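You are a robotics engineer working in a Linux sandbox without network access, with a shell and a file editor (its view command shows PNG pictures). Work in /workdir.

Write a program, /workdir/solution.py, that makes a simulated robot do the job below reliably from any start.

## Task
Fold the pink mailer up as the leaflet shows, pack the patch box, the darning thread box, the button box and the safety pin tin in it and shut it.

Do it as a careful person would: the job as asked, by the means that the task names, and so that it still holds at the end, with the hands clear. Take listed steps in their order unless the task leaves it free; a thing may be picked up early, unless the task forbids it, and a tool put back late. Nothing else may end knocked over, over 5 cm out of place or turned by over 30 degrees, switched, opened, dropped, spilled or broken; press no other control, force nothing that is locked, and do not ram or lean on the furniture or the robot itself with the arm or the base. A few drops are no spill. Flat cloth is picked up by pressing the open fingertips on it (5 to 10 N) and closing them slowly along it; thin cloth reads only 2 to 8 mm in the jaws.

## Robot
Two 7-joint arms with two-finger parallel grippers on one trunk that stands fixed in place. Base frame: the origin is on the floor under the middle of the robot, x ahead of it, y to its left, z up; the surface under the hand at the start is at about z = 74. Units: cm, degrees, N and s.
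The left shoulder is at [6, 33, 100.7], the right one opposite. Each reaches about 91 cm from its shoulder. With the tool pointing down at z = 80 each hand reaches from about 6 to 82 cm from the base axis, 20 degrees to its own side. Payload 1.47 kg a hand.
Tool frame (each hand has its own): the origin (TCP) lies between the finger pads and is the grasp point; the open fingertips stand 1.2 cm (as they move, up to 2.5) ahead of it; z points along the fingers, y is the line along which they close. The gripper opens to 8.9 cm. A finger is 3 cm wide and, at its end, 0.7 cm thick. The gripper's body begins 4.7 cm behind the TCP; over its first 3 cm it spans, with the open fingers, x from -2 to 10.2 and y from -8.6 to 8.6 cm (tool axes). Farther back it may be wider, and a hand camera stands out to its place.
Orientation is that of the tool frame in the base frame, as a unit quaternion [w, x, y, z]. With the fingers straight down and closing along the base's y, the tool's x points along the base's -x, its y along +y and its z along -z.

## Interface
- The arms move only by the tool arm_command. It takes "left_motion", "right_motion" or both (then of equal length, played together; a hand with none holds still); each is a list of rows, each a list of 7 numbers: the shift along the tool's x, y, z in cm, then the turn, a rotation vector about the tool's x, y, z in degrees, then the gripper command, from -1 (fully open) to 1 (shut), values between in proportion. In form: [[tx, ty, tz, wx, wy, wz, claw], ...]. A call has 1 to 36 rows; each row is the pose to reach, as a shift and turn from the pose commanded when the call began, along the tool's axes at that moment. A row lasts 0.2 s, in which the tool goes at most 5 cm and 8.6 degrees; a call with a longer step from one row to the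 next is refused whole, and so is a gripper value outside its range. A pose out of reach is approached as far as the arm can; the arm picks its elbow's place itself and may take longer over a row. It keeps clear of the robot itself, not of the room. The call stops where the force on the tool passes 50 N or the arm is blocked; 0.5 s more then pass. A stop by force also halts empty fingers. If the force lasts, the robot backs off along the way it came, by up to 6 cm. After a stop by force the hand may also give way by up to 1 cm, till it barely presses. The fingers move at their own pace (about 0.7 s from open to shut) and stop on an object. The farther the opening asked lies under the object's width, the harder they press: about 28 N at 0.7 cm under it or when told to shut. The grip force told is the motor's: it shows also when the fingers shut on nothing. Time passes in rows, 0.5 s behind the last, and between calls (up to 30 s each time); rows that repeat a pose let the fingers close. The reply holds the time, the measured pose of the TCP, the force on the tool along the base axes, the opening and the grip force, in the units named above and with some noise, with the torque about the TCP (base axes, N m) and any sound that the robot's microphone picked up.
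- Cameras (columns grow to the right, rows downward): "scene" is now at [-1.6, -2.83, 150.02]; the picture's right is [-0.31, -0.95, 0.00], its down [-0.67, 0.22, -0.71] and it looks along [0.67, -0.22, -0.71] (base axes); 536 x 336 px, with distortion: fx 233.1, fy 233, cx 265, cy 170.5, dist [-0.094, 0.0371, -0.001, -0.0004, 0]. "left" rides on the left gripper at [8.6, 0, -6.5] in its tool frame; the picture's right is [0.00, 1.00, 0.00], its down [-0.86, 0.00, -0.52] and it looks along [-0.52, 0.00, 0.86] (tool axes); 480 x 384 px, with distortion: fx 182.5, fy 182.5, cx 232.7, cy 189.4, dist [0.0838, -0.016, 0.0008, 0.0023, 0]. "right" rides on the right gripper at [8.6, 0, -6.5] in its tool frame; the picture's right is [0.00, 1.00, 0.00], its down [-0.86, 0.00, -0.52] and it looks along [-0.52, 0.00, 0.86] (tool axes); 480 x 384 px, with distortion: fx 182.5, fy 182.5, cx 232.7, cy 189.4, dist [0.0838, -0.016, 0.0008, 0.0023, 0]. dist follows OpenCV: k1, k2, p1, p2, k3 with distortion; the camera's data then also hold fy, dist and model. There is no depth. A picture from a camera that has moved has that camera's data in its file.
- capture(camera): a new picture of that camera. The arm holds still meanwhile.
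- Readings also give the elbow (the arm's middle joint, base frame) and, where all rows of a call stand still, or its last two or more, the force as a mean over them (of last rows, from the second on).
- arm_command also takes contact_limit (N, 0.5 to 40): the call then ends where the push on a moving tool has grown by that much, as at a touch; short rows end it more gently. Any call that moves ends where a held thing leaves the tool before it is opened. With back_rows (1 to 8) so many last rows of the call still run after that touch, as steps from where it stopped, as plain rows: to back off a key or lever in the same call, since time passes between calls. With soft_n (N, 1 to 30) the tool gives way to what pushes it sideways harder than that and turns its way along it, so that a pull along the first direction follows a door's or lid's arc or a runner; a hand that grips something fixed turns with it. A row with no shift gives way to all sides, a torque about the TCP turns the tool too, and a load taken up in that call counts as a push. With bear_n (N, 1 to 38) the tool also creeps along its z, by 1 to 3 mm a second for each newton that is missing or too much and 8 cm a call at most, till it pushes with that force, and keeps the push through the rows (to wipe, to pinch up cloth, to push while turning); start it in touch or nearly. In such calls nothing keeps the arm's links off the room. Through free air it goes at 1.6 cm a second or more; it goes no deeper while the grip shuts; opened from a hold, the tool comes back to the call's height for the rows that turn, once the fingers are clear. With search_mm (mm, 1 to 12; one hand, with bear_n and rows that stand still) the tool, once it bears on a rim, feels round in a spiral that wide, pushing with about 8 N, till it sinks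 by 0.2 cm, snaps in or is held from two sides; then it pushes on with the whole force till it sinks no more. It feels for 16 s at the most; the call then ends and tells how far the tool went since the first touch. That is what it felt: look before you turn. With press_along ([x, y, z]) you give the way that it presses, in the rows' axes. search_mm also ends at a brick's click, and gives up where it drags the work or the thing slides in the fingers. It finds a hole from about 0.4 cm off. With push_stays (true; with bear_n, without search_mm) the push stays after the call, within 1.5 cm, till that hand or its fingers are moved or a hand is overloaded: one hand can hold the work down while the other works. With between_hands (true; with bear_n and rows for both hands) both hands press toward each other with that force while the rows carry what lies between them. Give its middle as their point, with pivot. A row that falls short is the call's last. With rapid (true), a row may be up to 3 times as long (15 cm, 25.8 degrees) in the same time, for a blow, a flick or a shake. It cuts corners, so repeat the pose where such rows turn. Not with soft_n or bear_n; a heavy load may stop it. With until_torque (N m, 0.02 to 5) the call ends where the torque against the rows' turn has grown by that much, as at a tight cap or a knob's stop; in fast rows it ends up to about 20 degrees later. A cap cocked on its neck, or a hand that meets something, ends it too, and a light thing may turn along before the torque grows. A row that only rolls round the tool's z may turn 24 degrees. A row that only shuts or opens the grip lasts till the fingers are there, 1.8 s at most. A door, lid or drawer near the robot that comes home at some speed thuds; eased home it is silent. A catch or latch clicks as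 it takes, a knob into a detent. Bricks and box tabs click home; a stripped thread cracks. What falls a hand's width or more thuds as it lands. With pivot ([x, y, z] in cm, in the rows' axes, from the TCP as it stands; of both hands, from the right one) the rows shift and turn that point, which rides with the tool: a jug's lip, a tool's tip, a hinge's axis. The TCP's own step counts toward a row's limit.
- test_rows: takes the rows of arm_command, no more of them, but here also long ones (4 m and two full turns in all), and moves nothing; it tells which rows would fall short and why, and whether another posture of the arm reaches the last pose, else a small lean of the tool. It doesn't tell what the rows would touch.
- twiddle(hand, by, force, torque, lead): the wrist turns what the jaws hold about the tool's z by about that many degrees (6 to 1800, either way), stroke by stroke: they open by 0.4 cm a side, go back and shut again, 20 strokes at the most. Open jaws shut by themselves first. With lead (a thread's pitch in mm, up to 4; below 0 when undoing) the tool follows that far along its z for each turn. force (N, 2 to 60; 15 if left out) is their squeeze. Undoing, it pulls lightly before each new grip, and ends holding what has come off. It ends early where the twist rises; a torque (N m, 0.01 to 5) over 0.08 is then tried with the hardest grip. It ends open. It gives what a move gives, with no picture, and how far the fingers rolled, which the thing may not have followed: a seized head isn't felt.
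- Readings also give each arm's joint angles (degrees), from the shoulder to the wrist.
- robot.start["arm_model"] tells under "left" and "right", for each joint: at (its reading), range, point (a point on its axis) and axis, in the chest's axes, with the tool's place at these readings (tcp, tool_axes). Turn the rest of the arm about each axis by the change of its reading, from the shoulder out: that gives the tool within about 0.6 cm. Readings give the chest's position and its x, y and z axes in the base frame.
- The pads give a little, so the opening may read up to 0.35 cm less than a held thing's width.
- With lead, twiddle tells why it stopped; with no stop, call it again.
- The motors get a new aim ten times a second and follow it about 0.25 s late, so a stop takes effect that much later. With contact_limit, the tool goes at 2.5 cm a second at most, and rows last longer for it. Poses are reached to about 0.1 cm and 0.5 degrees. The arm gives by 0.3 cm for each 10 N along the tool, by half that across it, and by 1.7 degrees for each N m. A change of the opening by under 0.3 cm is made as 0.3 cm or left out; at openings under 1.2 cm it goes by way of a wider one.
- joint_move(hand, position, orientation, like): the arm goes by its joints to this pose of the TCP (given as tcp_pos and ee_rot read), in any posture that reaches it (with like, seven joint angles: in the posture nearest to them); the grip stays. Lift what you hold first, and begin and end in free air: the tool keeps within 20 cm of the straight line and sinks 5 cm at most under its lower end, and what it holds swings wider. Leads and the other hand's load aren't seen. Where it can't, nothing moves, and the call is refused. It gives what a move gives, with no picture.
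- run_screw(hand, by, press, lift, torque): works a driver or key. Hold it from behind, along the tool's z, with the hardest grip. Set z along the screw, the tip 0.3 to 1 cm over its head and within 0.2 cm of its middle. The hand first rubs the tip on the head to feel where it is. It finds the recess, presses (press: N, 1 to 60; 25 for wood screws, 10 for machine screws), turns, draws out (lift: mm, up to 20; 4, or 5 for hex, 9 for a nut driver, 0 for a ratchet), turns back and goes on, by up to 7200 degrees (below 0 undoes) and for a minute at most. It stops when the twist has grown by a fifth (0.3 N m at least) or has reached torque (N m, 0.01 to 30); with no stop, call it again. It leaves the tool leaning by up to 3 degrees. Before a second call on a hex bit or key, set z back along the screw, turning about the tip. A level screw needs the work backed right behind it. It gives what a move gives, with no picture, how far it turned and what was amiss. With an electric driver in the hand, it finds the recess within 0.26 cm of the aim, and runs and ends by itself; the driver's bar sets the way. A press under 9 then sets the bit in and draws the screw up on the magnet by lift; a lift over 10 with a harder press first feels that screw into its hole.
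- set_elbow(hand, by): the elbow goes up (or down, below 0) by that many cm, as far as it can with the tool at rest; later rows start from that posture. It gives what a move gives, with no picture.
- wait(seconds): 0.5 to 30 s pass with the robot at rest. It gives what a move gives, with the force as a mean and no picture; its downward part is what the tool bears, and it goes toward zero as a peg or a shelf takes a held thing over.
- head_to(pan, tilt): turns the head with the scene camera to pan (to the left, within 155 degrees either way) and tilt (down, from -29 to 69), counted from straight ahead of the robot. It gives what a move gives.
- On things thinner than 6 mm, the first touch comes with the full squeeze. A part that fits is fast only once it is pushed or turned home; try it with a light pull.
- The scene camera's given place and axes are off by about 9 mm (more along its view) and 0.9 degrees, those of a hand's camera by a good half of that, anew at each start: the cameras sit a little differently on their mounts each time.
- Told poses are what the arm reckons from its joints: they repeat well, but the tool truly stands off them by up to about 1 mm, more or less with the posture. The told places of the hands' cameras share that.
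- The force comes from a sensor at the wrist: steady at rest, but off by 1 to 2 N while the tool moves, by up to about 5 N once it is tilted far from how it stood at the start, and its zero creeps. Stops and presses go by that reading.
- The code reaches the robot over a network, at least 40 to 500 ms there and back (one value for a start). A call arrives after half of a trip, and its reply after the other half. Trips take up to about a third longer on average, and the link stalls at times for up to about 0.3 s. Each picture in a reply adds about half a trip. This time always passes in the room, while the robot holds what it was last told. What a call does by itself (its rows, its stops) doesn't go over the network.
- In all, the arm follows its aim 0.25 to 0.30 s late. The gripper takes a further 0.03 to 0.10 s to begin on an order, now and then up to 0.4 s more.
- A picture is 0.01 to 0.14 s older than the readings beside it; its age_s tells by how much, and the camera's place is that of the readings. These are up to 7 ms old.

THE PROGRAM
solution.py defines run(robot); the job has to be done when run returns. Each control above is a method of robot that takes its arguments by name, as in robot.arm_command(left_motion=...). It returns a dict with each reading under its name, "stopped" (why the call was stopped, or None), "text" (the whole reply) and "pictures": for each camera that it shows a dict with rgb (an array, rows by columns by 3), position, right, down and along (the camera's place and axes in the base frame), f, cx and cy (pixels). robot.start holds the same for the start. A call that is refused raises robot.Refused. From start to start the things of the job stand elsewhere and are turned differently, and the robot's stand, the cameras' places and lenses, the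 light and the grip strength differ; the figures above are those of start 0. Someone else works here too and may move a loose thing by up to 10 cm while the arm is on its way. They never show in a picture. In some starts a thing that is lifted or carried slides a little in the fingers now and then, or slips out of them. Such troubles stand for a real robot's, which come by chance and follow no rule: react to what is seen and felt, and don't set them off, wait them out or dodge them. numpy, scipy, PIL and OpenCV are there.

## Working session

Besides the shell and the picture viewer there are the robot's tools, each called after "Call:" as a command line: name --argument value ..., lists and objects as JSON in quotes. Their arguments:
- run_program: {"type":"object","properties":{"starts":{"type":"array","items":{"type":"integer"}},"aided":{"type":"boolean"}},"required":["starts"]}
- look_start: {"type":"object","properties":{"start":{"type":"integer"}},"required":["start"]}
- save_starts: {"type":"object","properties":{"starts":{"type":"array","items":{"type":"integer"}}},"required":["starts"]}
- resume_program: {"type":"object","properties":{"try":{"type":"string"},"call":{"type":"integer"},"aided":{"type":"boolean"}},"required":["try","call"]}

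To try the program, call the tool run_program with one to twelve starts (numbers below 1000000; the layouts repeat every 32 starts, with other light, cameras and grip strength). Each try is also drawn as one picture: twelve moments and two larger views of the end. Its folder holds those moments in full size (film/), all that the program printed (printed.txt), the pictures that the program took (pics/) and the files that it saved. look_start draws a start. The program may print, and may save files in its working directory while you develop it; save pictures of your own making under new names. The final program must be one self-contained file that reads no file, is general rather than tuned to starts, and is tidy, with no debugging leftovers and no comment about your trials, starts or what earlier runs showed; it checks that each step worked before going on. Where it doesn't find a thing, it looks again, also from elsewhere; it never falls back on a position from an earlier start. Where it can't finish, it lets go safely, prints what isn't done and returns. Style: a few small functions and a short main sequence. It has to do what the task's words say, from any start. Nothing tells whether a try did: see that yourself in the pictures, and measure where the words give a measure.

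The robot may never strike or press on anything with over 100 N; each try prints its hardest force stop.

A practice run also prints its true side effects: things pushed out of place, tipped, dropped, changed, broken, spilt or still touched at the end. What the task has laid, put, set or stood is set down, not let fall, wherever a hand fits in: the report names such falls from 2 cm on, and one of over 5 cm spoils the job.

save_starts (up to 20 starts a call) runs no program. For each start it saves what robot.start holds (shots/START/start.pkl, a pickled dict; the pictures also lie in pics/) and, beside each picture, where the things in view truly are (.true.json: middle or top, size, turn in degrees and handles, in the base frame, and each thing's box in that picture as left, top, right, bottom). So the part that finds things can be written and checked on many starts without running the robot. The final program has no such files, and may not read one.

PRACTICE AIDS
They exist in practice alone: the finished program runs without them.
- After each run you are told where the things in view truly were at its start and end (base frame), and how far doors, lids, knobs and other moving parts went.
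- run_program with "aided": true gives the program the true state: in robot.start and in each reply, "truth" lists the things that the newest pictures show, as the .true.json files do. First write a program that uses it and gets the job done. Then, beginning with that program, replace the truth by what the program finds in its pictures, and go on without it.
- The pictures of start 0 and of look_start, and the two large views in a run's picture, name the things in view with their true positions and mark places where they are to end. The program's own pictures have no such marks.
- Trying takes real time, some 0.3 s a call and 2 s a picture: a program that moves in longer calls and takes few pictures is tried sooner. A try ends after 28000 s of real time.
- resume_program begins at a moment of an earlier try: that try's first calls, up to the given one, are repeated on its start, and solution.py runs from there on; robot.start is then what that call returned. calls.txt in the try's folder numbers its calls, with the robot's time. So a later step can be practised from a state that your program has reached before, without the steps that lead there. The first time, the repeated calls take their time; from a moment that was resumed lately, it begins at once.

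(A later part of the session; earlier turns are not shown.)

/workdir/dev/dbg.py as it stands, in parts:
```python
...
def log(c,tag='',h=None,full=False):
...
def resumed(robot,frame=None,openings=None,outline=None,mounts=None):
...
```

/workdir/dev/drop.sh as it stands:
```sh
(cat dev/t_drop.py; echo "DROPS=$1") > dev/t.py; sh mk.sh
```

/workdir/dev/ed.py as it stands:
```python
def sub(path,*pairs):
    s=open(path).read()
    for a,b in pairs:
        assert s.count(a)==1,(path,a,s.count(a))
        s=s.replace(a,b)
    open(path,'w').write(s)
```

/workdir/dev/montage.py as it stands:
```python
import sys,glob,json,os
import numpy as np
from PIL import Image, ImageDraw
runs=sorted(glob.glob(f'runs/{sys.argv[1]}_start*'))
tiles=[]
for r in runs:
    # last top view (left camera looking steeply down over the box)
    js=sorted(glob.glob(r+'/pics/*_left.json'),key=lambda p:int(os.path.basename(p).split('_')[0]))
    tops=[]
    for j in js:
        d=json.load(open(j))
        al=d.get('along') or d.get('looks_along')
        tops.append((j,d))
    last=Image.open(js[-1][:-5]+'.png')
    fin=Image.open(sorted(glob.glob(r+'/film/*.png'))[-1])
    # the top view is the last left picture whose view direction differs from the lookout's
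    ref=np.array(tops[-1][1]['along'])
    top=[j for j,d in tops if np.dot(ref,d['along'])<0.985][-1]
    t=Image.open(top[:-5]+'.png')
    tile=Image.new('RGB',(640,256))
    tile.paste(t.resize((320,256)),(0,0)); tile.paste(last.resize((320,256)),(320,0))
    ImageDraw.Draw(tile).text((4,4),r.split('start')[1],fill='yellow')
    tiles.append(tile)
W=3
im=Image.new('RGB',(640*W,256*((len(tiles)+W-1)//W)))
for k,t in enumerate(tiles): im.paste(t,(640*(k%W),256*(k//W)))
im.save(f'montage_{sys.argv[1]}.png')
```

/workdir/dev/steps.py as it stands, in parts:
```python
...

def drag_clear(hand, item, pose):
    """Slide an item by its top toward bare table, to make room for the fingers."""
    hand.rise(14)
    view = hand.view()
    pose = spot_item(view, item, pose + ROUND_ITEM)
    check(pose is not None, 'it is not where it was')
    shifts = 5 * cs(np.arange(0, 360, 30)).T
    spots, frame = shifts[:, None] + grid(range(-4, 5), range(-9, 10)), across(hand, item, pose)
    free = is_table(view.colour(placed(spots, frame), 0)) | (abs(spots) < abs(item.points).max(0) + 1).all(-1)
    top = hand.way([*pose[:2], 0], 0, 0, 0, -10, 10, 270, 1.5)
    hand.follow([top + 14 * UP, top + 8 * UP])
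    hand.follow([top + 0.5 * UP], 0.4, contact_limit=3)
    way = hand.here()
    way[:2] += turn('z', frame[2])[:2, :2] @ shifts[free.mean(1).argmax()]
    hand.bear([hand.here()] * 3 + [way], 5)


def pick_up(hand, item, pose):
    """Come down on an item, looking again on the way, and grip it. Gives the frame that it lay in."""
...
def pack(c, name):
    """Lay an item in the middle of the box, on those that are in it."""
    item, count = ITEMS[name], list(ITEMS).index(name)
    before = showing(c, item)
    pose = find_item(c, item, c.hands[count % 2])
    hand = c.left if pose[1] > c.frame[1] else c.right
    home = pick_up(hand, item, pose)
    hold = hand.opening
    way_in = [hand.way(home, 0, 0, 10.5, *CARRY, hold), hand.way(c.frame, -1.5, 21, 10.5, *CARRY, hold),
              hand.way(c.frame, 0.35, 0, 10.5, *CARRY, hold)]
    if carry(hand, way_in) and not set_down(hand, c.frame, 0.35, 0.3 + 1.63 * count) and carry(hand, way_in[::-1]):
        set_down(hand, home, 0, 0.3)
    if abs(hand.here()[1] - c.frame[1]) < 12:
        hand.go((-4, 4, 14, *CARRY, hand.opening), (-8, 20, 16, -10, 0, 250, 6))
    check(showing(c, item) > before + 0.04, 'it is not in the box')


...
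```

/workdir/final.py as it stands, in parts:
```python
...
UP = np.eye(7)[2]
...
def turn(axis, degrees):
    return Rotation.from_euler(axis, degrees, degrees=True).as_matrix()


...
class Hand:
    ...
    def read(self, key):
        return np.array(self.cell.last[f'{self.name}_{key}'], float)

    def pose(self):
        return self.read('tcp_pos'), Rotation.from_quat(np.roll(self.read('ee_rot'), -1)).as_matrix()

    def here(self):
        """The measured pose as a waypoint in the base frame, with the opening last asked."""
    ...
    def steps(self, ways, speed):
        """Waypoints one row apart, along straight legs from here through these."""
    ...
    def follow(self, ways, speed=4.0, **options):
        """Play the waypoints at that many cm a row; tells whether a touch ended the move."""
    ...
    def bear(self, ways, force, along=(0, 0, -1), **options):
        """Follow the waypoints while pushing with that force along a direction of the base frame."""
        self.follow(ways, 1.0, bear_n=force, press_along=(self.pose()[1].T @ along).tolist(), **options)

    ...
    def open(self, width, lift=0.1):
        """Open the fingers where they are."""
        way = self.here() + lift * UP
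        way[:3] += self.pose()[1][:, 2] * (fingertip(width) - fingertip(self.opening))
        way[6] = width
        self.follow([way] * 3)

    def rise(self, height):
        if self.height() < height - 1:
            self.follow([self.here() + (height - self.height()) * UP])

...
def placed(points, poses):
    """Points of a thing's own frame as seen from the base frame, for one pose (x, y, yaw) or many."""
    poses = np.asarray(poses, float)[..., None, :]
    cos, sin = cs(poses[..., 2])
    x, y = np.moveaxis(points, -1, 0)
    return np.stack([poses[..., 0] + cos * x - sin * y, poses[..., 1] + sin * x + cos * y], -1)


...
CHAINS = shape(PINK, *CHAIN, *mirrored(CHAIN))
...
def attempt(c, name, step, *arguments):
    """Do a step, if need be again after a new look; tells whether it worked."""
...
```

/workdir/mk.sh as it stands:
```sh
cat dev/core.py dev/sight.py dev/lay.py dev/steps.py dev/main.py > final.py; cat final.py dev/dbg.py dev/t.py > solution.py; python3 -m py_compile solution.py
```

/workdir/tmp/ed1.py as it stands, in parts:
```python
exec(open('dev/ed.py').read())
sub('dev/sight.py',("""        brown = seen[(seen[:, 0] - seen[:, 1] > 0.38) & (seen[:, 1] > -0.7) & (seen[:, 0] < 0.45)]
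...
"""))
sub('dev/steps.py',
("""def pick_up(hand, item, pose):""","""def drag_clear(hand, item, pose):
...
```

```bash
cd /workdir && cat dev/sight.py dev/lay.py; cat dev/t_drop.py
```

```text
# ---------------------------------------------------------------- seeing

Shape = namedtuple('Shape', 'tint points normals heights')
PINK, SHADED_PINK = (0.15, 0.32), (0.22, 0.27)


def shape(tint, *edges):
    """An outline to look for. Each edge is (x0, y0, x1, y1, height), with the thing on its right."""
    points, normals, heights = [], [], []
    for *ends, height in edges:
        first, second = np.reshape(ends, (2, 2))
        length = np.linalg.norm(second - first)
        for share in np.linspace(0, 1, int(length / 0.6) + 3)[1:-1]:
            points.append(first + share * (second - first))
            normals.append((second - first)[::-1] * [-1, 1] / length)
            heights.append(height)
    return Shape(np.array(tint), np.array(points), np.array(normals), np.array(heights))


def mirrored(edges):
    return [(x1, -y1, x0, -y0, height) for x0, y0, x1, y1, height in edges]


def prism(tint, corners, height):
    return shape(tint, *[(*corners[k - 1], *corners[k], height) for k in range(len(corners))])


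def block(tint, length, width, height):
    return prism(tint, np.array([(1, 1), (1, -1), (-1, -1), (-1, 1)]) * (length / 2, width / 2), height)


def placed(points, poses):
    """Points of a thing's own frame as seen from the base frame, for one pose (x, y, yaw) or many."""
    poses = np.asarray(poses, float)[..., None, :]
    cos, sin = cs(poses[..., 2])
    x, y = np.moveaxis(points, -1, 0)
    return np.stack([poses[..., 0] + cos * x - sin * y, poses[..., 1] + sin * x + cos * y], -1)


def grid(*axes):
    return np.stack(np.meshgrid(*axes, indexing='ij'), -1).reshape(-1, len(axes))


class View:
    """A picture. Colours are kept as log red/green, log blue/green and log green, less those of the table."""

    def __init__(self, picture, mount):
        self.picture, self.mount = picture, mount
        logs = np.log(cv2.GaussianBlur(np.float32(picture['rgb']), (0, 0), 0.6) + 4)
        self.colours = np.dstack([logs[..., 0] - logs[..., 1], logs[..., 2] - logs[..., 1], logs[..., 1]])
        seen = self.colour(grid(np.arange(35, 80), np.arange(-50, 50)), 0)
        warm = seen[(seen > (0.03, -0.7, 3.6)).all(1) & (seen[:, 0] < 0.45)]
        if len(warm):
            self.colours -= np.median(warm[warm[:, 1] < np.percentile(warm[:, 1], 10) + 0.15], 0)

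    def camera(self):
        """Place and axes of the camera, corrected by how it sits on its mount."""
        axes = np.transpose([self.picture[key] for key in ('right', 'down', 'along')])
        return (self.picture['position'] + axes @ self.mount[:3],
                axes @ Rotation.from_rotvec(self.mount[3:], degrees=True).as_matrix())

    def rays(self, spots, height):
        place, axes = self.camera()
        level = np.broadcast_to(TABLE + height, spots.shape[:-1])[..., None]
        return (np.concatenate([spots, level], -1) - place) @ axes

    def colour(self, spots, height):
        """The colours seen at these x, y and heights over the table; NaN where out of view."""
        rays, lens = self.rays(spots, height), self.picture
        x, y = np.moveaxis(rays[..., :2] / np.maximum(rays[..., 2:], 1e-3), -1, 0)
        k1, k2, p1, p2, _ = lens['dist']
        r = np.minimum(x * x + y * y, 4)
        gain = 1 + k1 * r + k2 * r * r
        column = lens['cx'] + lens['f'] * (x * gain + 2 * p1 * x * y + p2 * (r + 2 * x * x))
        row = lens['cy'] + lens['fy'] * (y * gain + 2 * p2 * x * y + p1 * (r + 2 * y * y))
        return np.stack([map_coordinates(self.colours[..., k], [row, column], order=1, cval=np.nan)
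                         for k in range(3)], -1)

    def outline(self, thing, poses):
        """Points, normals and heights of the silhouette: a side that faces the camera shows its foot."""
        points = placed(thing.points, poses)
        normals = placed(thing.points + thing.normals, poses) - points
        facing = ((self.camera()[0][:2] - points) * normals).sum(-1) > 0
        return points, normals, np.where(facing, 0.1, thing.heights)


def is_table(colour, within=0.15):
    return (np.hypot(colour[..., 0], colour[..., 1]) < within) & (colour[..., 2] > -1.3)


def is_tinted(colour, tint):
    along = colour[..., :2] @ tint / np.dot(tint, tint)
    off = np.linalg.norm(colour[..., :2] - along[..., None] * tint, axis=-1) / np.linalg.norm(tint)
    return (along > 0.6) & (along < 2) & (off < 0.6 * along) & (colour[..., 2] > -1.3)


def belonging(colour, tint):
    """1 where the colour is this tint, less where glare may hide it or wash it out, else 0."""
    glare = (colour[..., 2] > 0.15) & (colour[..., 0] < 0) | is_tinted(colour, 0.6 * tint)
    return np.maximum(is_tinted(colour, tint), 0.6 * (glare & ~is_table(colour)))


def search(views, thing, poses):
    """Those of these poses at which most of the outline has the thing's colour within and table without, best first."""
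    inner = placed(0.8 * thing.points[::len(thing.points) // 3], poses)
    poses = poses[np.any([is_tinted(view.colour(inner, thing.heights.mean()), thing.tint) for view in views], (0, 2))]
    few = Shape(thing.tint, *[part[::1 + len(part) // 40] for part in thing[1:]])
    margin = 0.4 + 0.03 * abs(thing.points).max()
    score = 0
    for view in views:
        points, normals, heights = view.outline(few, poses)
        score += (belonging(view.colour(points - margin * normals, heights), thing.tint)
                  * is_table(view.colour(points + margin * normals, heights))).mean(1)
    return poses[np.argsort(-score)[:100]]


def edges(view, thing, pose, reach):
    """Where the picture shows the outline, within reach of this pose: camera rays, heights and point numbers."""
    points, normals, heights = view.outline(thing, pose)
    steps = np.linspace(reach, -reach - 0.5, 48)
    colours = view.colour(points[:, None] + steps[:, None] * normals[:, None], heights[:, None])
    outside = colours[:, :4].mean(1)
    share = (colours - outside[:, None])[..., :2] @ thing.tint / (thing.tint @ thing.tint)
    first, each = (share > 0.5).argmax(1), np.arange(len(points))
    deeper = first + int(np.ceil(0.45 / (steps[0] - steps[1])))
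    good = is_table(outside) & (first > 3) & (deeper < 48) & is_tinted(colours[each, deeper % 48], thing.tint)
    each, first = each[good], first[good]
    over = (share[each, first] - 0.5) / (share[each, first] - share[each, first - 1])
    offset = steps[first] + np.nan_to_num(over) * (steps[0] - steps[1])
    return view.rays(points[each] + offset[:, None] * normals[each], heights[each]), heights[each], each


def misfit(view, thing, pose, rays, heights, each):
    place, axes = view.camera()
    rays = rays @ axes.T
    hits = place[:2] + rays[:, :2] * ((TABLE + heights - place[2]) / rays[:, 2])[:, None]
    own = (hits - pose[:2]) @ turn('z', pose[2])[:2, :2]
    return ((own - thing.points[each]) * thing.normals[each]).sum(1)


def fit(views, thing, pose, mounts=()):
    """Refine a pose, and with it these camera mounts. Also tells which points agree in which view."""
    def errors(values):
        for k, mount in enumerate(mounts):
            mount[:] = values[3 + 6 * k:9 + 6 * k]
        parts = [misfit(view, thing, values[:3], *seen) for view, seen in zip(views, found)]
        return np.concatenate([*parts, 0.02 * (values[:3] - pose), 0.1 * values[3:]])

    values = np.concatenate([pose, *mounts])
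    for reach in (2.5, 1.5, 0.8, 0.8):
        found = [edges(view, thing, values[:3], reach) for view in views]
        values = least_squares(errors, values, loss='cauchy', f_scale=reach / 8).x
    errors(values)
    agreeing = np.zeros((len(views), len(thing.points)), bool)
    for row, view, seen in zip(agreeing, views, found):
        row[seen[2]] = abs(misfit(view, thing, values[:3], *seen)) < 0.3
    return values[:3], agreeing


def spot(views, thing, poses):
    """The pose of a thing in these views, near one of these poses, or None."""
    fits = [fit(views, thing, pose) for pose in search(views, thing, poses)[:3]]
    if fits:
        pose, agreeing = max(fits, key=lambda found: found[1].sum())
        if agreeing.any(0).mean() > 0.1 + 0.23 * len(views):
            return np.array([*pose[:2], wrapped(pose[2])])


def likeness(view, item, poses, blur):
    """How much of an item's top and foot falls on edges of the picture and has the item's colour within."""
    points, normals, heights = view.outline(item, poses)
    steps = [view.colour(points + blur * normals, height) - view.colour(points - blur * normals, height)
             for height in (heights, item.heights)]
    sharp = np.tanh(2.5 * np.nan_to_num(np.linalg.norm(steps, axis=-1))).mean(0)
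    return (sharp * belonging(view.colour(points - max(blur, 0.3) * normals, item.heights), item.tint)).mean(1)


def spot_item(view, item, poses):
    """The pose of an item that lies on the table, near one of these poses, or None."""
    poses = search([view], item, poses)
    if len(poses):
        pose, best = poses[likeness(view, item, poses, 0.6).argmax()], []
        for blur in (0.6, 0.25, 0.12):
            poses = pose + blur / 3 * grid(range(-6, 7), range(-6, 7), range(-120, 121, 15))
            scores = likeness(view, item, poses, blur)
            pose = poses[scores.argmax()]
            best.append(scores.max())
        points, normals, heights = view.outline(item, pose)
        if np.mean(best[1:]) > 0.49 and is_table(view.colour(points + 0.6 * normals, heights), 0.25).mean() > 0.5:
            return pose


# Edges that show while the mailer is flat, while its sides are still flat, and once it stands.
CHAIN = [(-5.3, 14.4, -5.3, 17, 0.3), (-4.9, 17.8, -4.6, 25.2, 0.3), (-4.5, 25.3, -1.4, 25.3, 0.3),
         (1.4, 25.3, 4.5, 25.3, 0.3), (4.6, 25.2, 4.9, 17.8, 0.3), (5.3, 17, 5.3, 14.4, 0.3)]
FLAPS = [(-12.8, 1.3, -12.8, 8.8, 0.3), (-10.9, 13.7, -5.8, 13.7, 0.3), (5.8, 13.7, 10.9, 13.7, 0.3),
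         (23.2, 7.75, 27.8, 7.75, 0.3), (29.85, 5.7, 29.85, 0, 0.3)]
FACE = [(-5.28, -9, -5.28, -1.5, 7.8), (-5.28, 1.5, -5.28, 9, 7.8)]
FLANK = [(-5.2, 9.47, 5, 9.47, 7.85)]
BLANK = shape(PINK, *CHAIN, *FLAPS, *mirrored(CHAIN + FLAPS))
CHAINS = shape(PINK, *CHAIN, *mirrored(CHAIN))
HALF_BOX = shape(PINK, *FACE, *FLANK, *mirrored(CHAIN))
BOX = shape(SHADED_PINK, *FACE, *FLANK, *mirrored(FLANK))

ITEMS = {
    'patch box': block((-0.42, 0.68), 9.0, 5.2, 1.6),
    'darning thread box': block((-0.75, -0.1), 8.5, 5.0, 1.7),
    'button box': block((-0.16, 0.23), 7.0, 4.4, 1.6),
    'safety pin tin': prism((-0.02, -0.95), 2.42 * cs(np.arange(0, -360, -15)).T, 1.6),
}

NEARBY = grid(np.arange(-12, 12.1, 1.5), np.arange(-12, 12.1, 1.5), np.arange(-30, 31, 5))
ANYWHERE = grid(np.arange(30, 80, 2), np.arange(-30, 31, 2), np.arange(-180, 180, 6))


def locate(c, poses, hands):
    """Look at the mailer with these hands, if need be from higher up. Gives its pose and the views."""
    for higher in (0, 9):
        for hand in hands:
            hand.park(higher)
        views = [hand.view() for hand in hands]
        pose = spot(views, c.outline, poses)
        if pose is not None:
            return pose, views
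    raise Failed('the mailer is not in sight')


def look(c, hands=None):
    """Take up the mailer's frame anew. Gives the views of these hands, or of both."""
    c.frame, views = locate(c, c.frame + NEARBY, hands or c.hands)
    return views


def pink_at(c, view, xs, ys, height):
    """The share of these points of the mailer's frame at which the view shows card."""
    colours = view.colour(placed(grid(xs, ys), c.frame), height)
    return (is_tinted(colours, PINK) | is_tinted(colours, SHADED_PINK)).mean()


# ---------------------------------------------------------------- laying the blank square

# The blank's centre of friction, its radius of friction, and edges to push on: (x, y, way x, way y).
MIDDLE, SPREAD = np.array([4.0, 0.0]), 15
PUSH_AT = [(-12.8, 3, 1, 0), (-12.8, 7.5, 1, 0), (-9.5, 13.7, 0, -1), (9.5, 13.7, 0, -1), (-5.3, 16.2, 1, 0),
           (5.3, 16.2, -1, 0), (-4.7, 23, 1, 0), (4.7, 23, -1, 0), (3, 25.3, 0, -1), (26.3, 7.75, 0, -1),
           (29.85, 1, -1, 0)]
SURVEY = [(-8, 5, 22, 0, 0, 180), (-4, 10, 26, 0, 30, 270), (-8, 8, 24, -25, 0, 360), (0, 22, 14, 0, 35, 270)]


def stand_by(c, blank):
    """Set the frame that the hands wait in to where they see this blank well."""
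    middle = placed([MIDDLE], blank)[0]
    c.frame = np.array([np.clip(middle[0], 47, 55), np.clip(middle[1], -10, 10), 0])


def survey(c):
    """Look at the blank from several sides, which also tells how the hand cameras sit. Gives pose and views."""
    sightings = (spot([c.view(camera)], BLANK, ANYWHERE) for camera in ('scene', 'left', 'right'))
    stand_by(c, next((pose for pose in sightings if pose is not None), np.zeros(3)))
    blank, views = locate(c, ANYWHERE, c.hands)
    stand_by(c, blank)
    for hand in c.hands:
        for place in SURVEY:
            hand.go((*place, 8.9))
            views.append(hand.view())
        hand.park()
    blank, agreeing = fit(views, BLANK, blank, [c.mounts['left'], c.mounts['right']])
    check(agreeing.mean(1).min() > 0.15, 'the blank moved while it was looked at')
    return blank, views


def clear_space(views, blank):
    """The near, far, right and left bounds of the bare table round the blank."""
    spots = grid(np.arange(15, 105), np.arange(-60, 60))
    colours = np.array([view.colour(spots, 0) for view in views])
    taken = ~(is_table(colours) | is_tinted(colours, PINK)).any(0)
    x, y = spots[cv2.medianBlur(np.uint8(taken).reshape(90, -1), 3).ravel() > 0].T
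    middle = placed([MIDDLE], blank)[0]
    near = x[(abs(y - middle[1]) < 18) & (x < middle[0] - 10)].max(initial=15) + 0.5
    far = x[(abs(y - middle[1]) < 18) & (x > middle[0] + 10)].min(initial=105) - 0.5
    beside = y[(x > near + 4) & (x < far - 8)] - middle[1]
    return (near, far, middle[1] + beside[beside < -15].max(initial=-45),
            middle[1] + beside[beside > 15].min(initial=45))


def work_place(space):
    """In good reach, with most of the front wall on the table and room for the hands at both sides."""
    near, far, right, left = space
    room = max((left - right) / 2 - 31, 0)
    return np.array([max(near + 10.5, min(46, far - 34)), np.clip(0, *((left + right) / 2 + [-room, room])), 0])


def pushed(poses, pushes):
    """Where the blank comes to lie; a push is (x, y, way x, way y, length) in the blank's own frame."""
    x, y, way_x, way_y, length = np.moveaxis(pushes, -1, 0)
    lever = (x - MIDDLE[0]) * way_y - y * way_x
    slide = length * SPREAD ** 2 / (SPREAD ** 2 + lever ** 2)
    swing = slide * lever / SPREAD ** 2
    shift = MIDDLE[0] * (1 - np.exp(1j * swing)) + slide * (way_x + 1j * way_y) * np.exp(0.5j * swing)
    shift = shift * np.exp(1j * np.radians(poses[..., 2]))
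    return poses + np.stack(np.broadcast_arrays(shift.real, shift.imag, np.degrees(swing)), -1)


def best_push(blank, goal, space):
    """The first of the two pushes on its edges that bring the blank nearest to the goal."""
    near, far, right, left = space
    half = np.array([(*edge, length) for edge in PUSH_AT for length in (1, 2, 3.5, 5.5, 8, 11)])
    pushes = np.vstack([half, half * [1, -1, 1, -1, 1]])

    def after(poses):
        ends = pushed(poses[..., None, :], pushes)
        first = placed(pushes[:, :2] - 2.6 * pushes[:, 2:4], poses)
        last = placed(pushes[:, None, :2], ends)[..., 0, :]
        x, y = np.moveaxis(first, -1, 0)
        reach = np.linalg.norm([first, last] - np.stack([6 + 0 * y, 33 * np.sign(y)], -1), axis=-1).max(0)
        barred = (x < near) | (x > far - 10) | (y < right + 2) | (y > left - 2) | (reach > 68.5)
        x, y = np.moveaxis(placed(BLANK.points[::8], ends), -1, 0)
        middle = placed([MIDDLE], ends)[..., 0, :]
        crowding = np.max([2 * (x - far + 3), right - y, y - left], (0, -1)).clip(0)
        crowding += (near + 13 - middle[..., 0]).clip(0)
        miss = np.linalg.norm(middle - placed([MIDDLE], goal), axis=-1)
        return ends, miss + 0.2 * abs(wrapped(ends[..., 2] - goal[2])) + 2 * crowding + 100 * barred

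    ends, first = after(blank)
    return pushes[(0.4 * first + np.minimum(after(ends)[1].min(1), first)).argmin()]


def push_blank(c, blank, push):
    """Set shut fingers on the table behind an edge and push it along."""
    poses = pushed(blank, push * [[1, 1, 1, 1, share] for share in (0, 0, 0.33, 0.67, 1, 1)])
    finger = np.array([placed([push[:2] - back * push[2:4]], pose)[0]
                       for back, pose in zip((2.6, 1.5, 1.5, 1.5, 1.5, 2), poses)])
    hand = c.left if finger[0, 1] > 0 else c.right
    spins = hand.side * (poses[:, 2] + np.degrees(np.arctan2(push[3], push[2])))
    spins += (spins.mean() - 215) % 180 + 215 - spins.mean()
    path = [hand.way([*place, 0], 0, 0, 0.1, 0, 0, spin, 0) for place, spin in zip(finger, spins)]
    hand.follow([path[0] + 8 * UP, path[0] + 1.5 * UP])
    if not hand.follow(path[:1], 0.5, contact_limit=8) or hand.height() < 0.2:
        hand.follow(path[1:], 0.5, contact_limit=20)


def lay_square(c):
    """Push the blank by its edges until it lies square in front of the robot."""
    blank, views = survey(c)
    space = clear_space(views, blank)
    goal = work_place(space)
    for _ in range(25):
        if abs(goal - blank)[:2].max() < 1.6 and abs(wrapped(blank[2])) < 4:
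            c.frame = np.array([*blank[:2], wrapped(blank[2])])
            return
        push_blank(c, blank, best_push(blank, goal, space))
        blank, _ = locate(c, ANYWHERE, c.hands)
        stand_by(c, blank)
    raise Failed('the blank does not come to lie square')
# practice only: let go of chosen items over the box; DROPS = {item number: y}
_carry=carry
def carry(hand, ways):
    c=hand.cell; k=list(ITEMS).index(c.item)
    if k not in DROPS: return _carry(hand, ways)
    y=DROPS.pop(k); _carry(hand, ways[:2])
    hand.follow([ways[1]+(ways[2]-ways[1])*(21-y)/21]); hand.open(hand.read('width')+0.8,0); c.wait(1)
    state(c,f'dropped {k} at {y}'); return False
def state(c,tag):
    Q=turn('z',c.frame[2]); c.view('scene')
    print(tag,[(t['name'][:4],(Q.T@(t['centre']-np.array([*c.frame[:2],74]))).round(1).tolist(),round(t['yaw']-c.frame[2])%180,t['tilt']) for t in c.last['truth'] if t['name'] in ITEMS and abs(t['centre'][1]-c.frame[1])<25])
def run(robot):
    c=resumed(robot,None,None,BOX,MOUNTS); todo=plan(c)[9:]
    while todo and attempt(c,*todo[0]):
        if todo.pop(0)[0].endswith('tin'): state(c,'packed')
    print('left:',[t[0] for t in todo][:1])
MOUNTS=[[0.47, 0.14, -0.8, -0.24, 0.72, 0.03], [0.54, -0.32, 0.2, -0.62, -0.31, 0.18]]
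```

```bash
cd /workdir && ls runs | tail -15; ls runs/090_start3024; cat runs/090_start3024/printed.txt | head -40; cat runs/090_start3045/printed.txt | head -40; python3 dev/montage.py 090
```

```text
087_start3012
088_start3012
089_start3012
090_start3024
090_start3025
090_start3026
090_start3027
090_start3028
090_start3029
090_start3030
090_start3031
090_start3044
090_start3045
090_start3046
090_start3047
calls.txt
film
film.png
pics
printed.txt
solution.py
An item slipped out of the fingers.
Trouble trying to pack the patch box: it is not in the box.
Trouble trying to pack the patch box: it is not where it was.
Trouble trying to pack the patch box: it is not where it was.
Trouble trying to pack the patch box: it is not where it was.
Trouble trying to pack the patch box: it is not where it was.
Trouble trying to pack the patch box: it is not where it was.
Not done: pack the patch box; pack the darning thread box; pack the button box; pack the safety pin tin; fold the left wing; fold the right wing; fold the tuck flap; clear the hands; shut the lid
Trouble trying to fold and latch the right side: the side wall is not between the fingers.
An item slipped out of the fingers.
Trouble trying to pack the darning thread box: it is not in the box.
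An item slipped out of the fingers.
Trouble trying to pack the button box: it is not in the box.
Trouble trying to pack the button box: it is not where it was.
Trouble trying to pack the button box: it is not where it was.
Trouble trying to pack the button box: it is not where it was.
Trouble trying to pack the button box: it is not where it was.
Trouble trying to pack the button box: it is not where it was.
Not done: pack the button box; pack the safety pin tin; fold the left wing; fold the right wing; fold the tuck flap; clear the hands; shut the lid
```

View /workdir/montage_090.png

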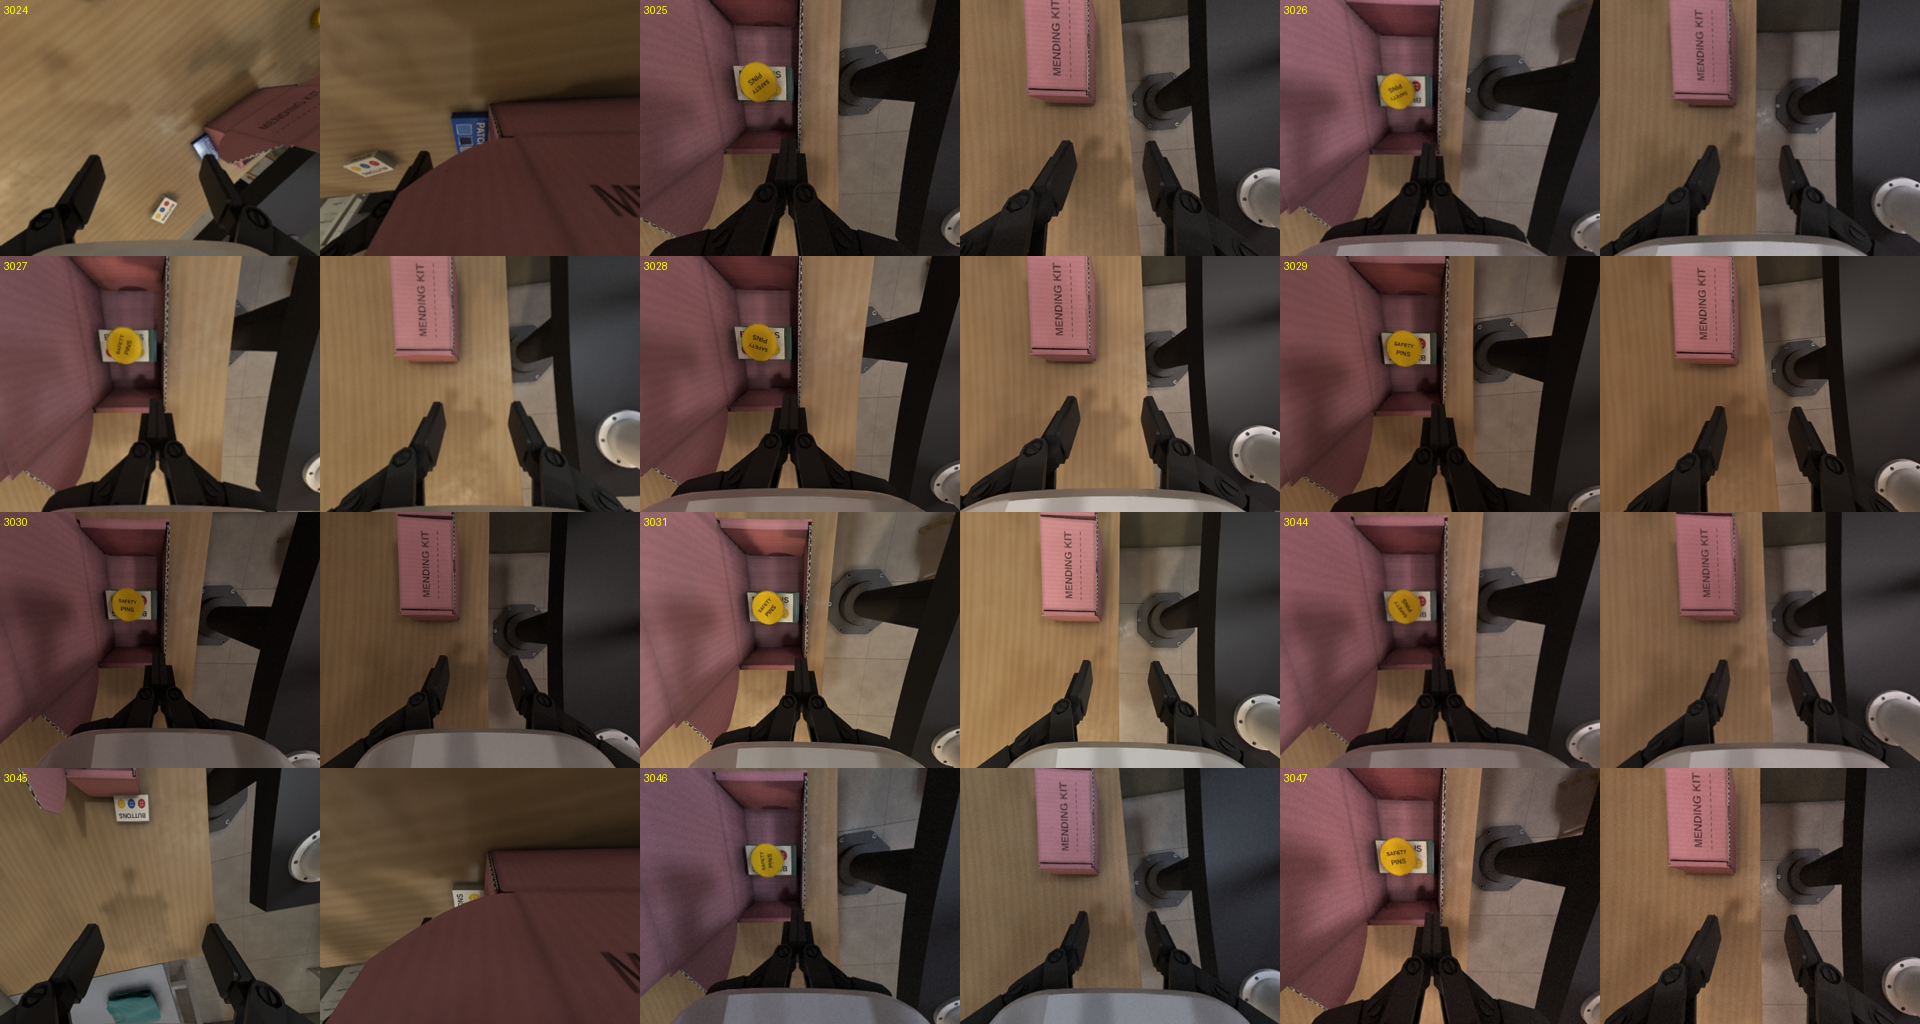

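```bash
cd /workdir && tail -150 runs/090_start3024/calls.txt | cut -c1-200 | head -100
```

```text
242 554.6 s arm_command
243 556.3 s arm_command
244 558.0 s arm_command
245 561.4 s arm_command
246 563.2 s joint_move
247 563.5 s capture
248 563.9 s capture
249 566.5 s arm_command
250 566.8 s capture
251 568.7 s arm_command
252 569.0 s capture
253 569.4 s capture
254 569.8 s capture
255 570.2 s capture
256 573.0 s arm_command
257 573.3 s capture
258 575.2 s arm_command
259 578.3 s arm_command
260 578.5 s capture
261 581.1 s joint_move
262 583.9 s arm_command
263 584.2 s capture
264 586.6 s joint_move
265 589.5 s arm_command
266 589.7 s capture
267 592.6 s joint_move
268 596.2 s arm_command
269 596.5 s capture
270 598.4 s arm_command
271 598.7 s capture
272 600.7 s arm_command
273 601.0 s capture
274 603.0 s arm_command
275 603.2 s capture
276 605.3 s arm_command
277 605.6 s capture
278 607.7 s arm_command
279 611.1 s joint_move
280 611.4 s capture
281 611.8 s capture
282 612.3 s capture
283 612.7 s capture
284 615.3 s arm_command
285 615.6 s capture
286 617.5 s arm_command
287 620.5 s arm_command
288 620.8 s capture
289 623.4 s joint_move
290 626.2 s arm_command
291 626.5 s capture
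292 628.9 s joint_move
293 631.7 s arm_command
294 632.0 s capture
295 634.7 s joint_move
296 638.3 s arm_command
297 638.6 s capture
298 640.4 s arm_command
299 640.7 s capture
300 642.8 s arm_command
301 643.0 s capture
302 644.9 s arm_command
303 645.2 s capture
304 647.2 s arm_command
305 647.5 s capture
306 649.6 s arm_command
307 653.0 s joint_move
308 653.3 s capture
309 653.7 s capture
310 654.2 s capture
311 654.6 s capture
312 657.2 s arm_command
313 657.5 s capture
314 659.5 s arm_command
315 662.5 s arm_command
316 662.7 s capture
317 665.5 s joint_move
318 668.3 s arm_command
319 668.6 s capture
320 671.0 s joint_move
321 673.9 s arm_command
322 674.1 s capture
323 677.1 s joint_move
324 681.2 s arm_command
325 681.5 s capture
326 683.3 s arm_command
327 683.6 s capture
328 685.7 s arm_command
329 686.0 s capture
330 687.8 s arm_command
331 688.1 s capture
332 690.1 s arm_command
333 690.4 s capture
334 692.5 s arm_command
335 696.0 s joint_move
336 696.2 s capture
337 696.6 s capture
338 697.1 s capture
339 697.5 s capture
340 700.1 s arm_command
341 700.4 s capture
```

```bash
cd /workdir && python3 - <<'E'
exec(open('dev/ed.py').read())
sub('dev/steps.py',
('''def drag_clear(hand, item, pose):
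    """Slide an item by its top toward bare table, to make room for the fingers."""
''','''def drag(hand, pose, shift):
    """Slide an item along the table by its top."""
    top = hand.way([*pose[:2], hand.cell.frame[2]], 0, 0, 0, -10, 10, 270, 1.5)
    hand.follow([top + 14 * UP, top + 8 * UP])
    hand.follow([top + 0.5 * UP], 0.4, contact_limit=3)
    way = hand.here()
    way[:2] += shift
    hand.bear([hand.here()] * 3 + [way], 5)
    hand.rise(14)


def drag_clear(hand, item, pose):
    """Slide an item toward bare table, to make room for the fingers."""
'''),
('''    top = hand.way([*pose[:2], 0], 0, 0, 0, -10, 10, 270, 1.5)
    hand.follow([top + 14 * UP, top + 8 * UP])
    hand.follow([top + 0.5 * UP], 0.4, contact_limit=3)
    way = hand.here()
    way[:2] += turn('z', frame[2])[:2, :2] @ shifts[free.mean(1).argmax()]
    hand.bear([hand.here()] * 3 + [way], 5)
''','''    drag(hand, pose, turn('z', frame[2])[:2, :2] @ shifts[free.mean(1).argmax()])
'''),
('''    home = pick_up(hand, item, pose)
    hold = hand.opening
''','''    if abs(pose[1] - c.frame[1]) < 19:
        off_the_box = placed([(-2.5, hand.side * 22)], c.frame)[0] - pose[:2]
        drag(hand, pose, off_the_box)
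        pose[:2] += off_the_box
    home = pick_up(hand, item, pose)
    hold = hand.opening
'''))
E
sh dev/drop.sh "{0:12.3, 1:13.0, 2:12.0, 3:12.2}"; cat runs/090_start3046/printed.txt; grep -n "" runs/090_start3046/calls.txt | sed -n 60,90p; ls runs/090_start3046/pics | head -60
```

```text
Trouble trying to start the front crease: stopped in row 5 (right hand): the force on the tool passed its limit at 50 N (the readings are from after the stop); the commanded pose is now the measured one.
The mailer is folded, packed and shut.
60:60 122.3 s arm_command
61:61 124.4 s arm_command
62:62 126.0 s arm_command
63:63 128.3 s arm_command
64:64 130.5 s arm_command
65:65 133.0 s arm_command
66:66 134.5 s arm_command
67:67 137.4 s arm_command
68:68 139.8 s joint_move
69:69 139.9 s capture
70:70 145.3 s arm_command
71:71 149.2 s arm_command
72:72 151.3 s arm_command
73:73 152.5 s arm_command
74:74 153.9 s arm_command
75:75 155.4 s joint_move
76:76 155.5 s capture
77:77 157.2 s arm_command
78:78 158.8 s arm_command
79:79 161.1 s arm_command
80:80 162.7 s arm_command
81:81 169.0 s arm_command
82:82 171.5 s arm_command
83:83 173.6 s arm_command
84:84 174.6 s arm_command
85:85 175.7 s arm_command
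86:86 176.8 s arm_command
87:87 177.9 s arm_command
88:88 178.9 s arm_command
89:89 180.0 s arm_command
90:90 181.1 s arm_command
000_left.json
000_left.png
000_right.json
000_right.png
000_scene.json
000_scene.png
001_scene.json
001_scene.png
005_left.json
005_left.png
006_right.json
006_right.png
009_left.json
009_left.png
011_left.json
011_left.png
014_left.json
014_left.png
016_left.json
016_left.png
020_right.json
020_right.png
023_right.json
023_right.png
025_right.json
025_right.png
028_right.json
028_right.png
038_left.json
038_left.png
039_right.json
039_right.png
048_left.json
048_left.png
049_right.json
049_right.png
077_left.json
077_left.png
078_right.json
078_right.png
090_left.json
090_left.png
099_right.json
099_right.png
130_left.json
130_left.png
131_right.json
131_right.png
149_left.json
149_left.png
150_right.json
150_right.png
176_left.json
176_left.png
177_right.json
177_right.png
201_left.json
201_left.png
202_right.json
202_right.png
```

Call:
resume_program --try "079_start1026" --call 200 --aided true

```text
start 1026: the program ran to its end; ended at 1171 s after 365 calls; force stops 0; side effects: none; picture: runs/091_start1026/film.png
truly, at the start (base frame, cm): pink mailer middle [46.8, 0.0, 74.1], turned -90.0 degrees; patch box middle [52.3, 34.4, 74.8], turned 44.0 degrees; pink mailer inside top [47.2, 0.0, 74.3], turned -90.0 degrees; darning thread box middle [45.9, -35.9, 74.8], turned -141.0 degrees; button box middle [41.7, 39.8, 74.8], turned 61.0 degrees; safety pin tin middle [55.7, -36.3, 74.8], turned -67.0 degrees; pink mailer right wall top middle [46.8, -17.4, 74.1], turned to 0.0 degrees (shut 90.0, open 0.0); pink mailer right inner wall middle [46.8, -21.5, 74.1], turned to 0.0 degrees (shut 90.0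, open 0.0); pink mailer right outer wall middle [46.8, -13.2, 74.1], turned to -0.0 degrees (shut 90.0, open 0.0); pink mailer right front ear middle [38.0, -11.3, 74.1], turned to -0.0 degrees (shut 90.0, open 0.0); pink mailer right back ear middle [55.7, -11.3, 74.1], turned to 0.0 degrees (shut 90.0, open 0.0); pink mailer front wall middle [37.8, 0.0, 74.1], turned to -0.0 degrees (shut 90.0, open 0.0); pink mailer left front ear middle [37.9, 11.3, 74.1], turned to -0.0 degrees (shut 90.0, open 0.0); pink mailer back wall middle [55.8, 0.0, 74.1], turned to -0.0 degrees (shut 90.0, open 0.0); pink mailer right lid wing middle [64.5, -11.0, 74.1], turned to 0.0 degrees (shut 90.0, open 0.0); pink mailer left outer wall middle [46.8, 13.2, 74.1], turned to -0.0 degrees (shut 90.0, open 0.0)
truly, at the end (base frame, cm): pink mailer right wall top middle [47.6, -8.8, 81.9], turned to 89.2 degrees (shut 90.0, open 0.0); pink mailer left wall top middle [48.4, 9.2, 81.9], turned to 88.7 degrees (shut 90.0, open 0.0); pink mailer right outer wall middle [47.6, -9.1, 78.0], turned to 89.7 degrees (shut 90.0, open 0.0); pink mailer right lid wing middle [47.9, -7.9, 78.8], turned to 92.7 degrees (shut 90.0, open 0.0); pink mailer right inner wall middle [47.6, -8.4, 78.1], turned to 90.3 degrees (shut 90.0, open 0.0); pink mailer left outer wall middle [48.4, 9.5, 78.0], turned to 89.7 degrees (shut 90.0, open 0.0); pink mailer left lid wing middle [48.7, 8.3, 78.8], turned to 91.2 degrees (shut 90.0, open 0.0); pink mailer lid middle [48.0, 0.2, 81.6], turned to 91.5 degrees (shut 90.0, open 0.0); pink mailer front wall middle [42.8, 0.4, 78.0], turned to 89.3 degrees (shut 90.0, open 0.0); pink mailer tuck flap middle [43.1, 0.4, 77.9], turned to 88.2 degrees (shut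 90.0, open 0.0); pink mailer back wall middle [53.1, 0.0, 78.0], turned to 91.0 degrees (shut 90.0, open 0.0)
truly, parts that move: pink mailer right wall top turns from 90 (shut) to 0 (open) degrees: 0 at the start, 0 to 89.6 on the way, 89.2 at the end; pink mailer right inner wall turns from 90 (shut) to 0 (open) degrees: 0 at the start, 0 to 90.3 on the way, 90.3 at the end; pink mailer right outer wall turns from 90 (shut) to 0 (open) degrees: -0 at the start, -0 to 89.7 on the way, 89.7 at the end; pink mailer right front ear turns from 90 (shut) to 0 (open) degrees: -0 at the start, -0 to 89.5 on the way, 89.5 at the end; pink mailer right back ear turns from 90 (shut) to 0 (open) degrees: 0 at the start, 0 to 89.5 on the way, 89.5 at the end; pink mailer front wall turns from 90 (shut) to 0 (open) degrees: -0 at the start, -0 to 91 on the way, 89.3 at the end; pink mailer left front ear turns from 90 (shut) to 0 (open) degrees: -0 at the start, -0 to 89.5 on the way, 89.5 at the end; pink mailer back wall turns from 90 (shut) to 0 (open) degrees: -0 at the start, -0 to 91 on the way, 91 at the end
dropped 0 at 12.3 [('patc', [-0.7, 12.4, 0.8], 0, 0)]
Trouble trying to pack the patch box: it is not in the box.
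dropped 1 at 13.0 [('patc', [0.4, 0.2, 1.1], 0, 0), ('darn', [-0.7, -13.0, 0.8], 0, 0)]
Trouble trying to pack the darning thread box: it is not in the box.
dropped 2 at 12.0 [('patc', [0.4, 0.1, 1.1], 0, 0), ('darn', [0.6, 0.0, 2.7], 0, 0), ('butt', [-0.8, 12.0, 0.8], 0, 0)]
Trouble trying to pack the button box: it is not in the box.
dropped 3 at 12.2 [('patc', [0.4, 0.1, 1.1], 0, 0), ('darn', [0.6, 0.0, 2.7], 0, 0), ('butt', [0.4, 0.0, 4.4], 0, 0), ('safe', [-0.5, -12.1, 0.8], 25, 0)]
Trouble trying to pack the safety pin tin: it is not in the box.
packed [('patc', [0.4, 0.1, 1.1], 0, 0), ('darn', [0.7, 0.0, 2.7], 0, 0), ('butt', [0.5, 0.1, 4.4], 0, 0), ('safe', [1.1, 0.1, 6.0], 19, 0)]
left: []
```

```bash
cd /workdir && sed -n 28,60p runs/090_start3046/calls.txt | tr '\n' ';'; echo; cat dev/t_all.py; cat dev/sum.py
```

```text
28 55.6 s joint_move;29 55.8 s capture;30 56.0 s capture;31 61.0 s arm_command;32 62.5 s arm_command;33 67.8 s arm_command;34 69.4 s arm_command;35 72.8 s joint_move;36 72.9 s capture;37 73.1 s capture;38 76.8 s arm_command;39 79.1 s arm_command;40 80.8 s arm_command;41 82.5 s arm_command;42 84.1 s arm_command;43 85.4 s arm_command;44 87.7 s arm_command;45 91.4 s arm_command;46 95.3 s arm_command;47 98.3 s arm_command;48 101.0 s arm_command;49 102.2 s arm_command;50 103.5 s arm_command;51 105.0 s arm_command;52 106.7 s arm_command;53 109.0 s arm_command;54 111.0 s arm_command;55 113.0 s joint_move;56 114.9 s arm_command;57 118.1 s joint_move;58 118.2 s capture;59 118.4 s capture;60 122.3 s arm_command;
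ITEMS={'patch box':5.2,'darning thread box':5.0,'button box':4.4,'safety pin tin':4.8}
def items(c):
    Q=turn('z',c.frame[2])
    print([(t['name'][:5],(Q.T@(t['centre']-np.array([*c.frame[:2],74]))).round(1).tolist(),round(t['yaw']-c.frame[2])%180,t['tilt']) for t in c.last['truth'] if 'tilt' in t])
def run(robot):
    c=Cell(robot); L,R=c.left,c.right; true_frame(c); items(c)
    raise_walls(c); true_frame(c)
    pinch_front(R); log(c,'pinch',R,True)
    fold_ear(L,-1); fold_ear(L,1); L.go((-4,22,16,0,45,540,0),(-4,22,16,0,45,360,0))
    swap(c,L,R); R.go((-8, 22, 16, 0, 45, 360, 0), (-8, 22, 16, 0, 45, 540, 0))
    fold_ear(R,-1); fold_ear(R,1); R.go((-4,22,16,0,45,540,0),(-4,22,16,0,45,360,0))
    roll_side(R,L)
    swap(c,R,L)
    roll_side(L,R); let_go(R); log(c,'end',None,True)
    R.go((-8, 22, 16, *CARRY[:2], 270, 8)); items(c)
    for h,n,z in ((L,'patch box',.3),(R,'darning thread box',1.9),(L,'button box',3.6),(R,'safety pin tin',5.2)):
        true_frame(c); t=thing(c.last,n); pack(h,(*t['centre'][:2],t['yaw'],ITEMS[n]),z); items(c)
    true_frame(c); hold_rim(L); fold_wing(R); R.go((-8,24,18,0,20,300,8)); L.rise(14); L.go((-8,24,18,0,20,300,1))
    true_frame(c); hold_rim(R); fold_wing(L); fold_flap(L); R.rise(14); R.go((-8,24,18,0,20,300,8))
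    true_frame(c); shut_lid(L); L.go((-8,24,18,0,20,300,1)); c.call('wait',seconds=20); log(c,'end',None,True); items(c)
import sys,glob,re,numpy as np
for d in sorted(glob.glob(f'runs/{sys.argv[1]}*')):
    L=open(d+'/log.txt').read().split('\n'); T=[eval(l) for l in open(d+'/trace.txt')]
    e=max(T[4:],key=lambda t:-t[2][1][2][1]); print('=====',d[5:],'calls',len(T),'R elbow',e[2][1][2][1],e[0],e[4])
    for l in L:
        m=re.search(r'err\[(.*)\] share (\S+)',l)
        big=m and (abs(np.array(m[1].split(),float))>[.45,.45,2 if 'safe' not in l else 999]).any()
        m2=re.search(r'share (\S+)',l)
        if 'see#1 ' in l or 'survey' in l and 'see#' in l and 'NONE' not in l: continue
        if l.startswith('  FAIL') or 'NONE' in l or big or (m2 and float(m2[1])<(.42 if 'pink' in l else .58)) or (l.startswith('  !') and 'left the tool' not in l and 'click' not in l) or ('pack' in l and 'left the tool' in l and 'rise' not in l): print(l[:150])
    print('latch',sum('press_tabs' in l and not l.startswith('  ') for l in L)//4,'pink',' '.join(l.split()[1] for l in L if l.startswith('  pink')))
    z=[l for l in L if l.startswith("==")][-1]; print(" ".join(w for w in z.split() if "=" not in w[1:] or w=="==" or abs(float(w.split("=")[1])-90)>4.5))
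    print('show',' '.join(l.split()[1] for l in L if l.startswith('  show')),'| dM',[l[:110] for l in L if 'dM' in l and ('pack' in l or 'showing' in l)][:2])
```

```bash
cd /workdir && cat > dev/t.py <<'E'
def run(robot):
    c=resumed(robot,None,(8.9,4.5),CHAINS)
    log(c,'start',c.right,True)
    attempt(c,'front',start_front_crease)
E
sh mk.sh
```

```text
(no output)
```

Call:
resume_program --try "090_start3046" --call 47 --aided true

```text
start 3046: the program ran to its end; ended at 116 s after 10 calls; force stops 0; side effects: kit mailer is still touched; picture: runs/092_start3046/film.png
truly, at the start (base frame, cm): pink mailer middle [51.8, -10.0, 74.1], turned -90.0 degrees; patch box middle [62.0, 20.5, 74.8], turned 78.0 degrees; pink mailer inside top [52.2, -10.0, 74.3], turned -90.0 degrees; darning thread box middle [51.5, -51.9, 74.8], turned 149.0 degrees; button box middle [51.7, 23.3, 74.8], turned 98.0 degrees; safety pin tin middle [62.5, -38.9, 74.8], turned 92.0 degrees; pink mailer right inner wall middle [51.8, -31.5, 74.1], turned to 0.0 degrees (shut 90.0, open 0.0); pink mailer right wall top middle [51.8, -27.4, 74.1], turned to 0.0 degrees (shut 90.0, open 0.0); pink mailer right outer wall middle [51.8, -23.2, 74.1], turned to -0.0 degrees (shut 90.0, open 0.0); pink mailer right back ear middle [60.7, -21.3, 74.1], turned to 0.0 degrees (shut 90.0, open 0.0); pink mailer right front ear middle [42.9, -21.3, 74.1], turned to -0.0 degrees (shut 90.0, open 0.0); pink mailer right lid wing middle [69.5, -21.0, 74.1], turned to 0.0 degrees (shut 90.0, open 0.0); pink mailer left front ear middle [42.9, 1.3, 74.1], turned to -0.0 degrees (shut 90.0, open 0.0); pink mailer back wall middle [60.8, -10.0, 74.1], turned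 to -0.0 degrees (shut 90.0, open 0.0); pink mailer left wall top middle [51.8, 7.4, 74.1], turned to 0.0 degrees (shut 90.0, open 0.0); pink mailer left outer wall middle [51.8, 3.2, 74.1], turned to -0.0 degrees (shut 90.0, open 0.0)
truly, at the end (base frame, cm): pink mailer middle [47.2, -9.9, 74.1], turned -94.0 degrees; patch box middle [62.0, 20.5, 74.8], turned 78.0 degrees; pink mailer inside top [47.5, -9.9, 74.3], turned -94.0 degrees; darning thread box middle [51.5, -51.9, 74.8], turned 149.0 degrees; button box middle [51.7, 23.3, 74.8], turned 98.0 degrees; safety pin tin middle [62.5, -38.9, 74.8], turned 92.0 degrees; pink mailer front wall middle [39.0, -9.3, 76.4], turned to 36.8 degrees (shut 90.0, open 0.0); pink mailer right outer wall middle [46.1, -23.1, 74.2], turned to 0.5 degrees (shut 90.0, open 0.0); pink mailer back wall middle [56.1, -10.6, 75.0], turned to 12.0 degrees (shut 90.0, open 0.0); pink mailer right front ear middle [38.2, -20.5, 76.4], turned to 0.0 degrees (shut 90.0, open 0.0); pink mailer right back ear middle [55.0, -21.8, 74.9], turned to 0.1 degrees (shut 90.0, open 0.0); pink mailer right wall top middle [45.8, -27.2, 74.2], turned to -0.0 degrees (shut 90.0, open 0.0); pink mailer left front ear middle [39.9, 2.0, 76.4], turned to 0.0 degrees (shut 90.0, open 0.0); pink mailer right inner wall middle [45.5, -31.3, 74.2], turned to -0.0 degrees (shut 90.0, open 0.0); pink mailer left outer wall middle [48.2, 3.2, 74.2], turned to 0.2 degrees (shut 90.0, open 0.0); pink mailer left back ear middle [56.8, 0.7, 74.9], turned to 0.1 degrees (shut 90.0, open 0.0)
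truly, parts that move: pink mailer right inner wall turns from 90 (shut) to 0 (open) degrees: 0 at the start, 0 to 0 on the way, -0 at the end; pink mailer right wall top turns from 90 (shut) to 0 (open) degrees: 0 at the start, 0 to 0 on the way, -0 at the end; pink mailer right outer wall turns from 90 (shut) to 0 (open) degrees: -0 at the start, -0 to 4.4 on the way, 0.5 at the end; pink mailer right back ear turns from 90 (shut) to 0 (open) degrees: 0 at the start, 0 to 0.1 on the way, 0.1 at the end; pink mailer right front ear turns from 90 (shut) to 0 (open) degrees: -0 at the start, -0 to -0 on the way, 0 at the end; pink mailer right lid wing turns from 90 (shut) to 0 (open) degrees: 0 at the start, 0 to 0.1 on the way, 0.1 at the end; pink mailer left front ear turns from 90 (shut) to 0 (open) degrees: -0 at the start, -0 to -0 on the way, 0 at the end; pink mailer back wall turns from 90 (shut) to 0 (open) degrees: -0 at the start, -0 to 38 on the way, 12 at the end
```

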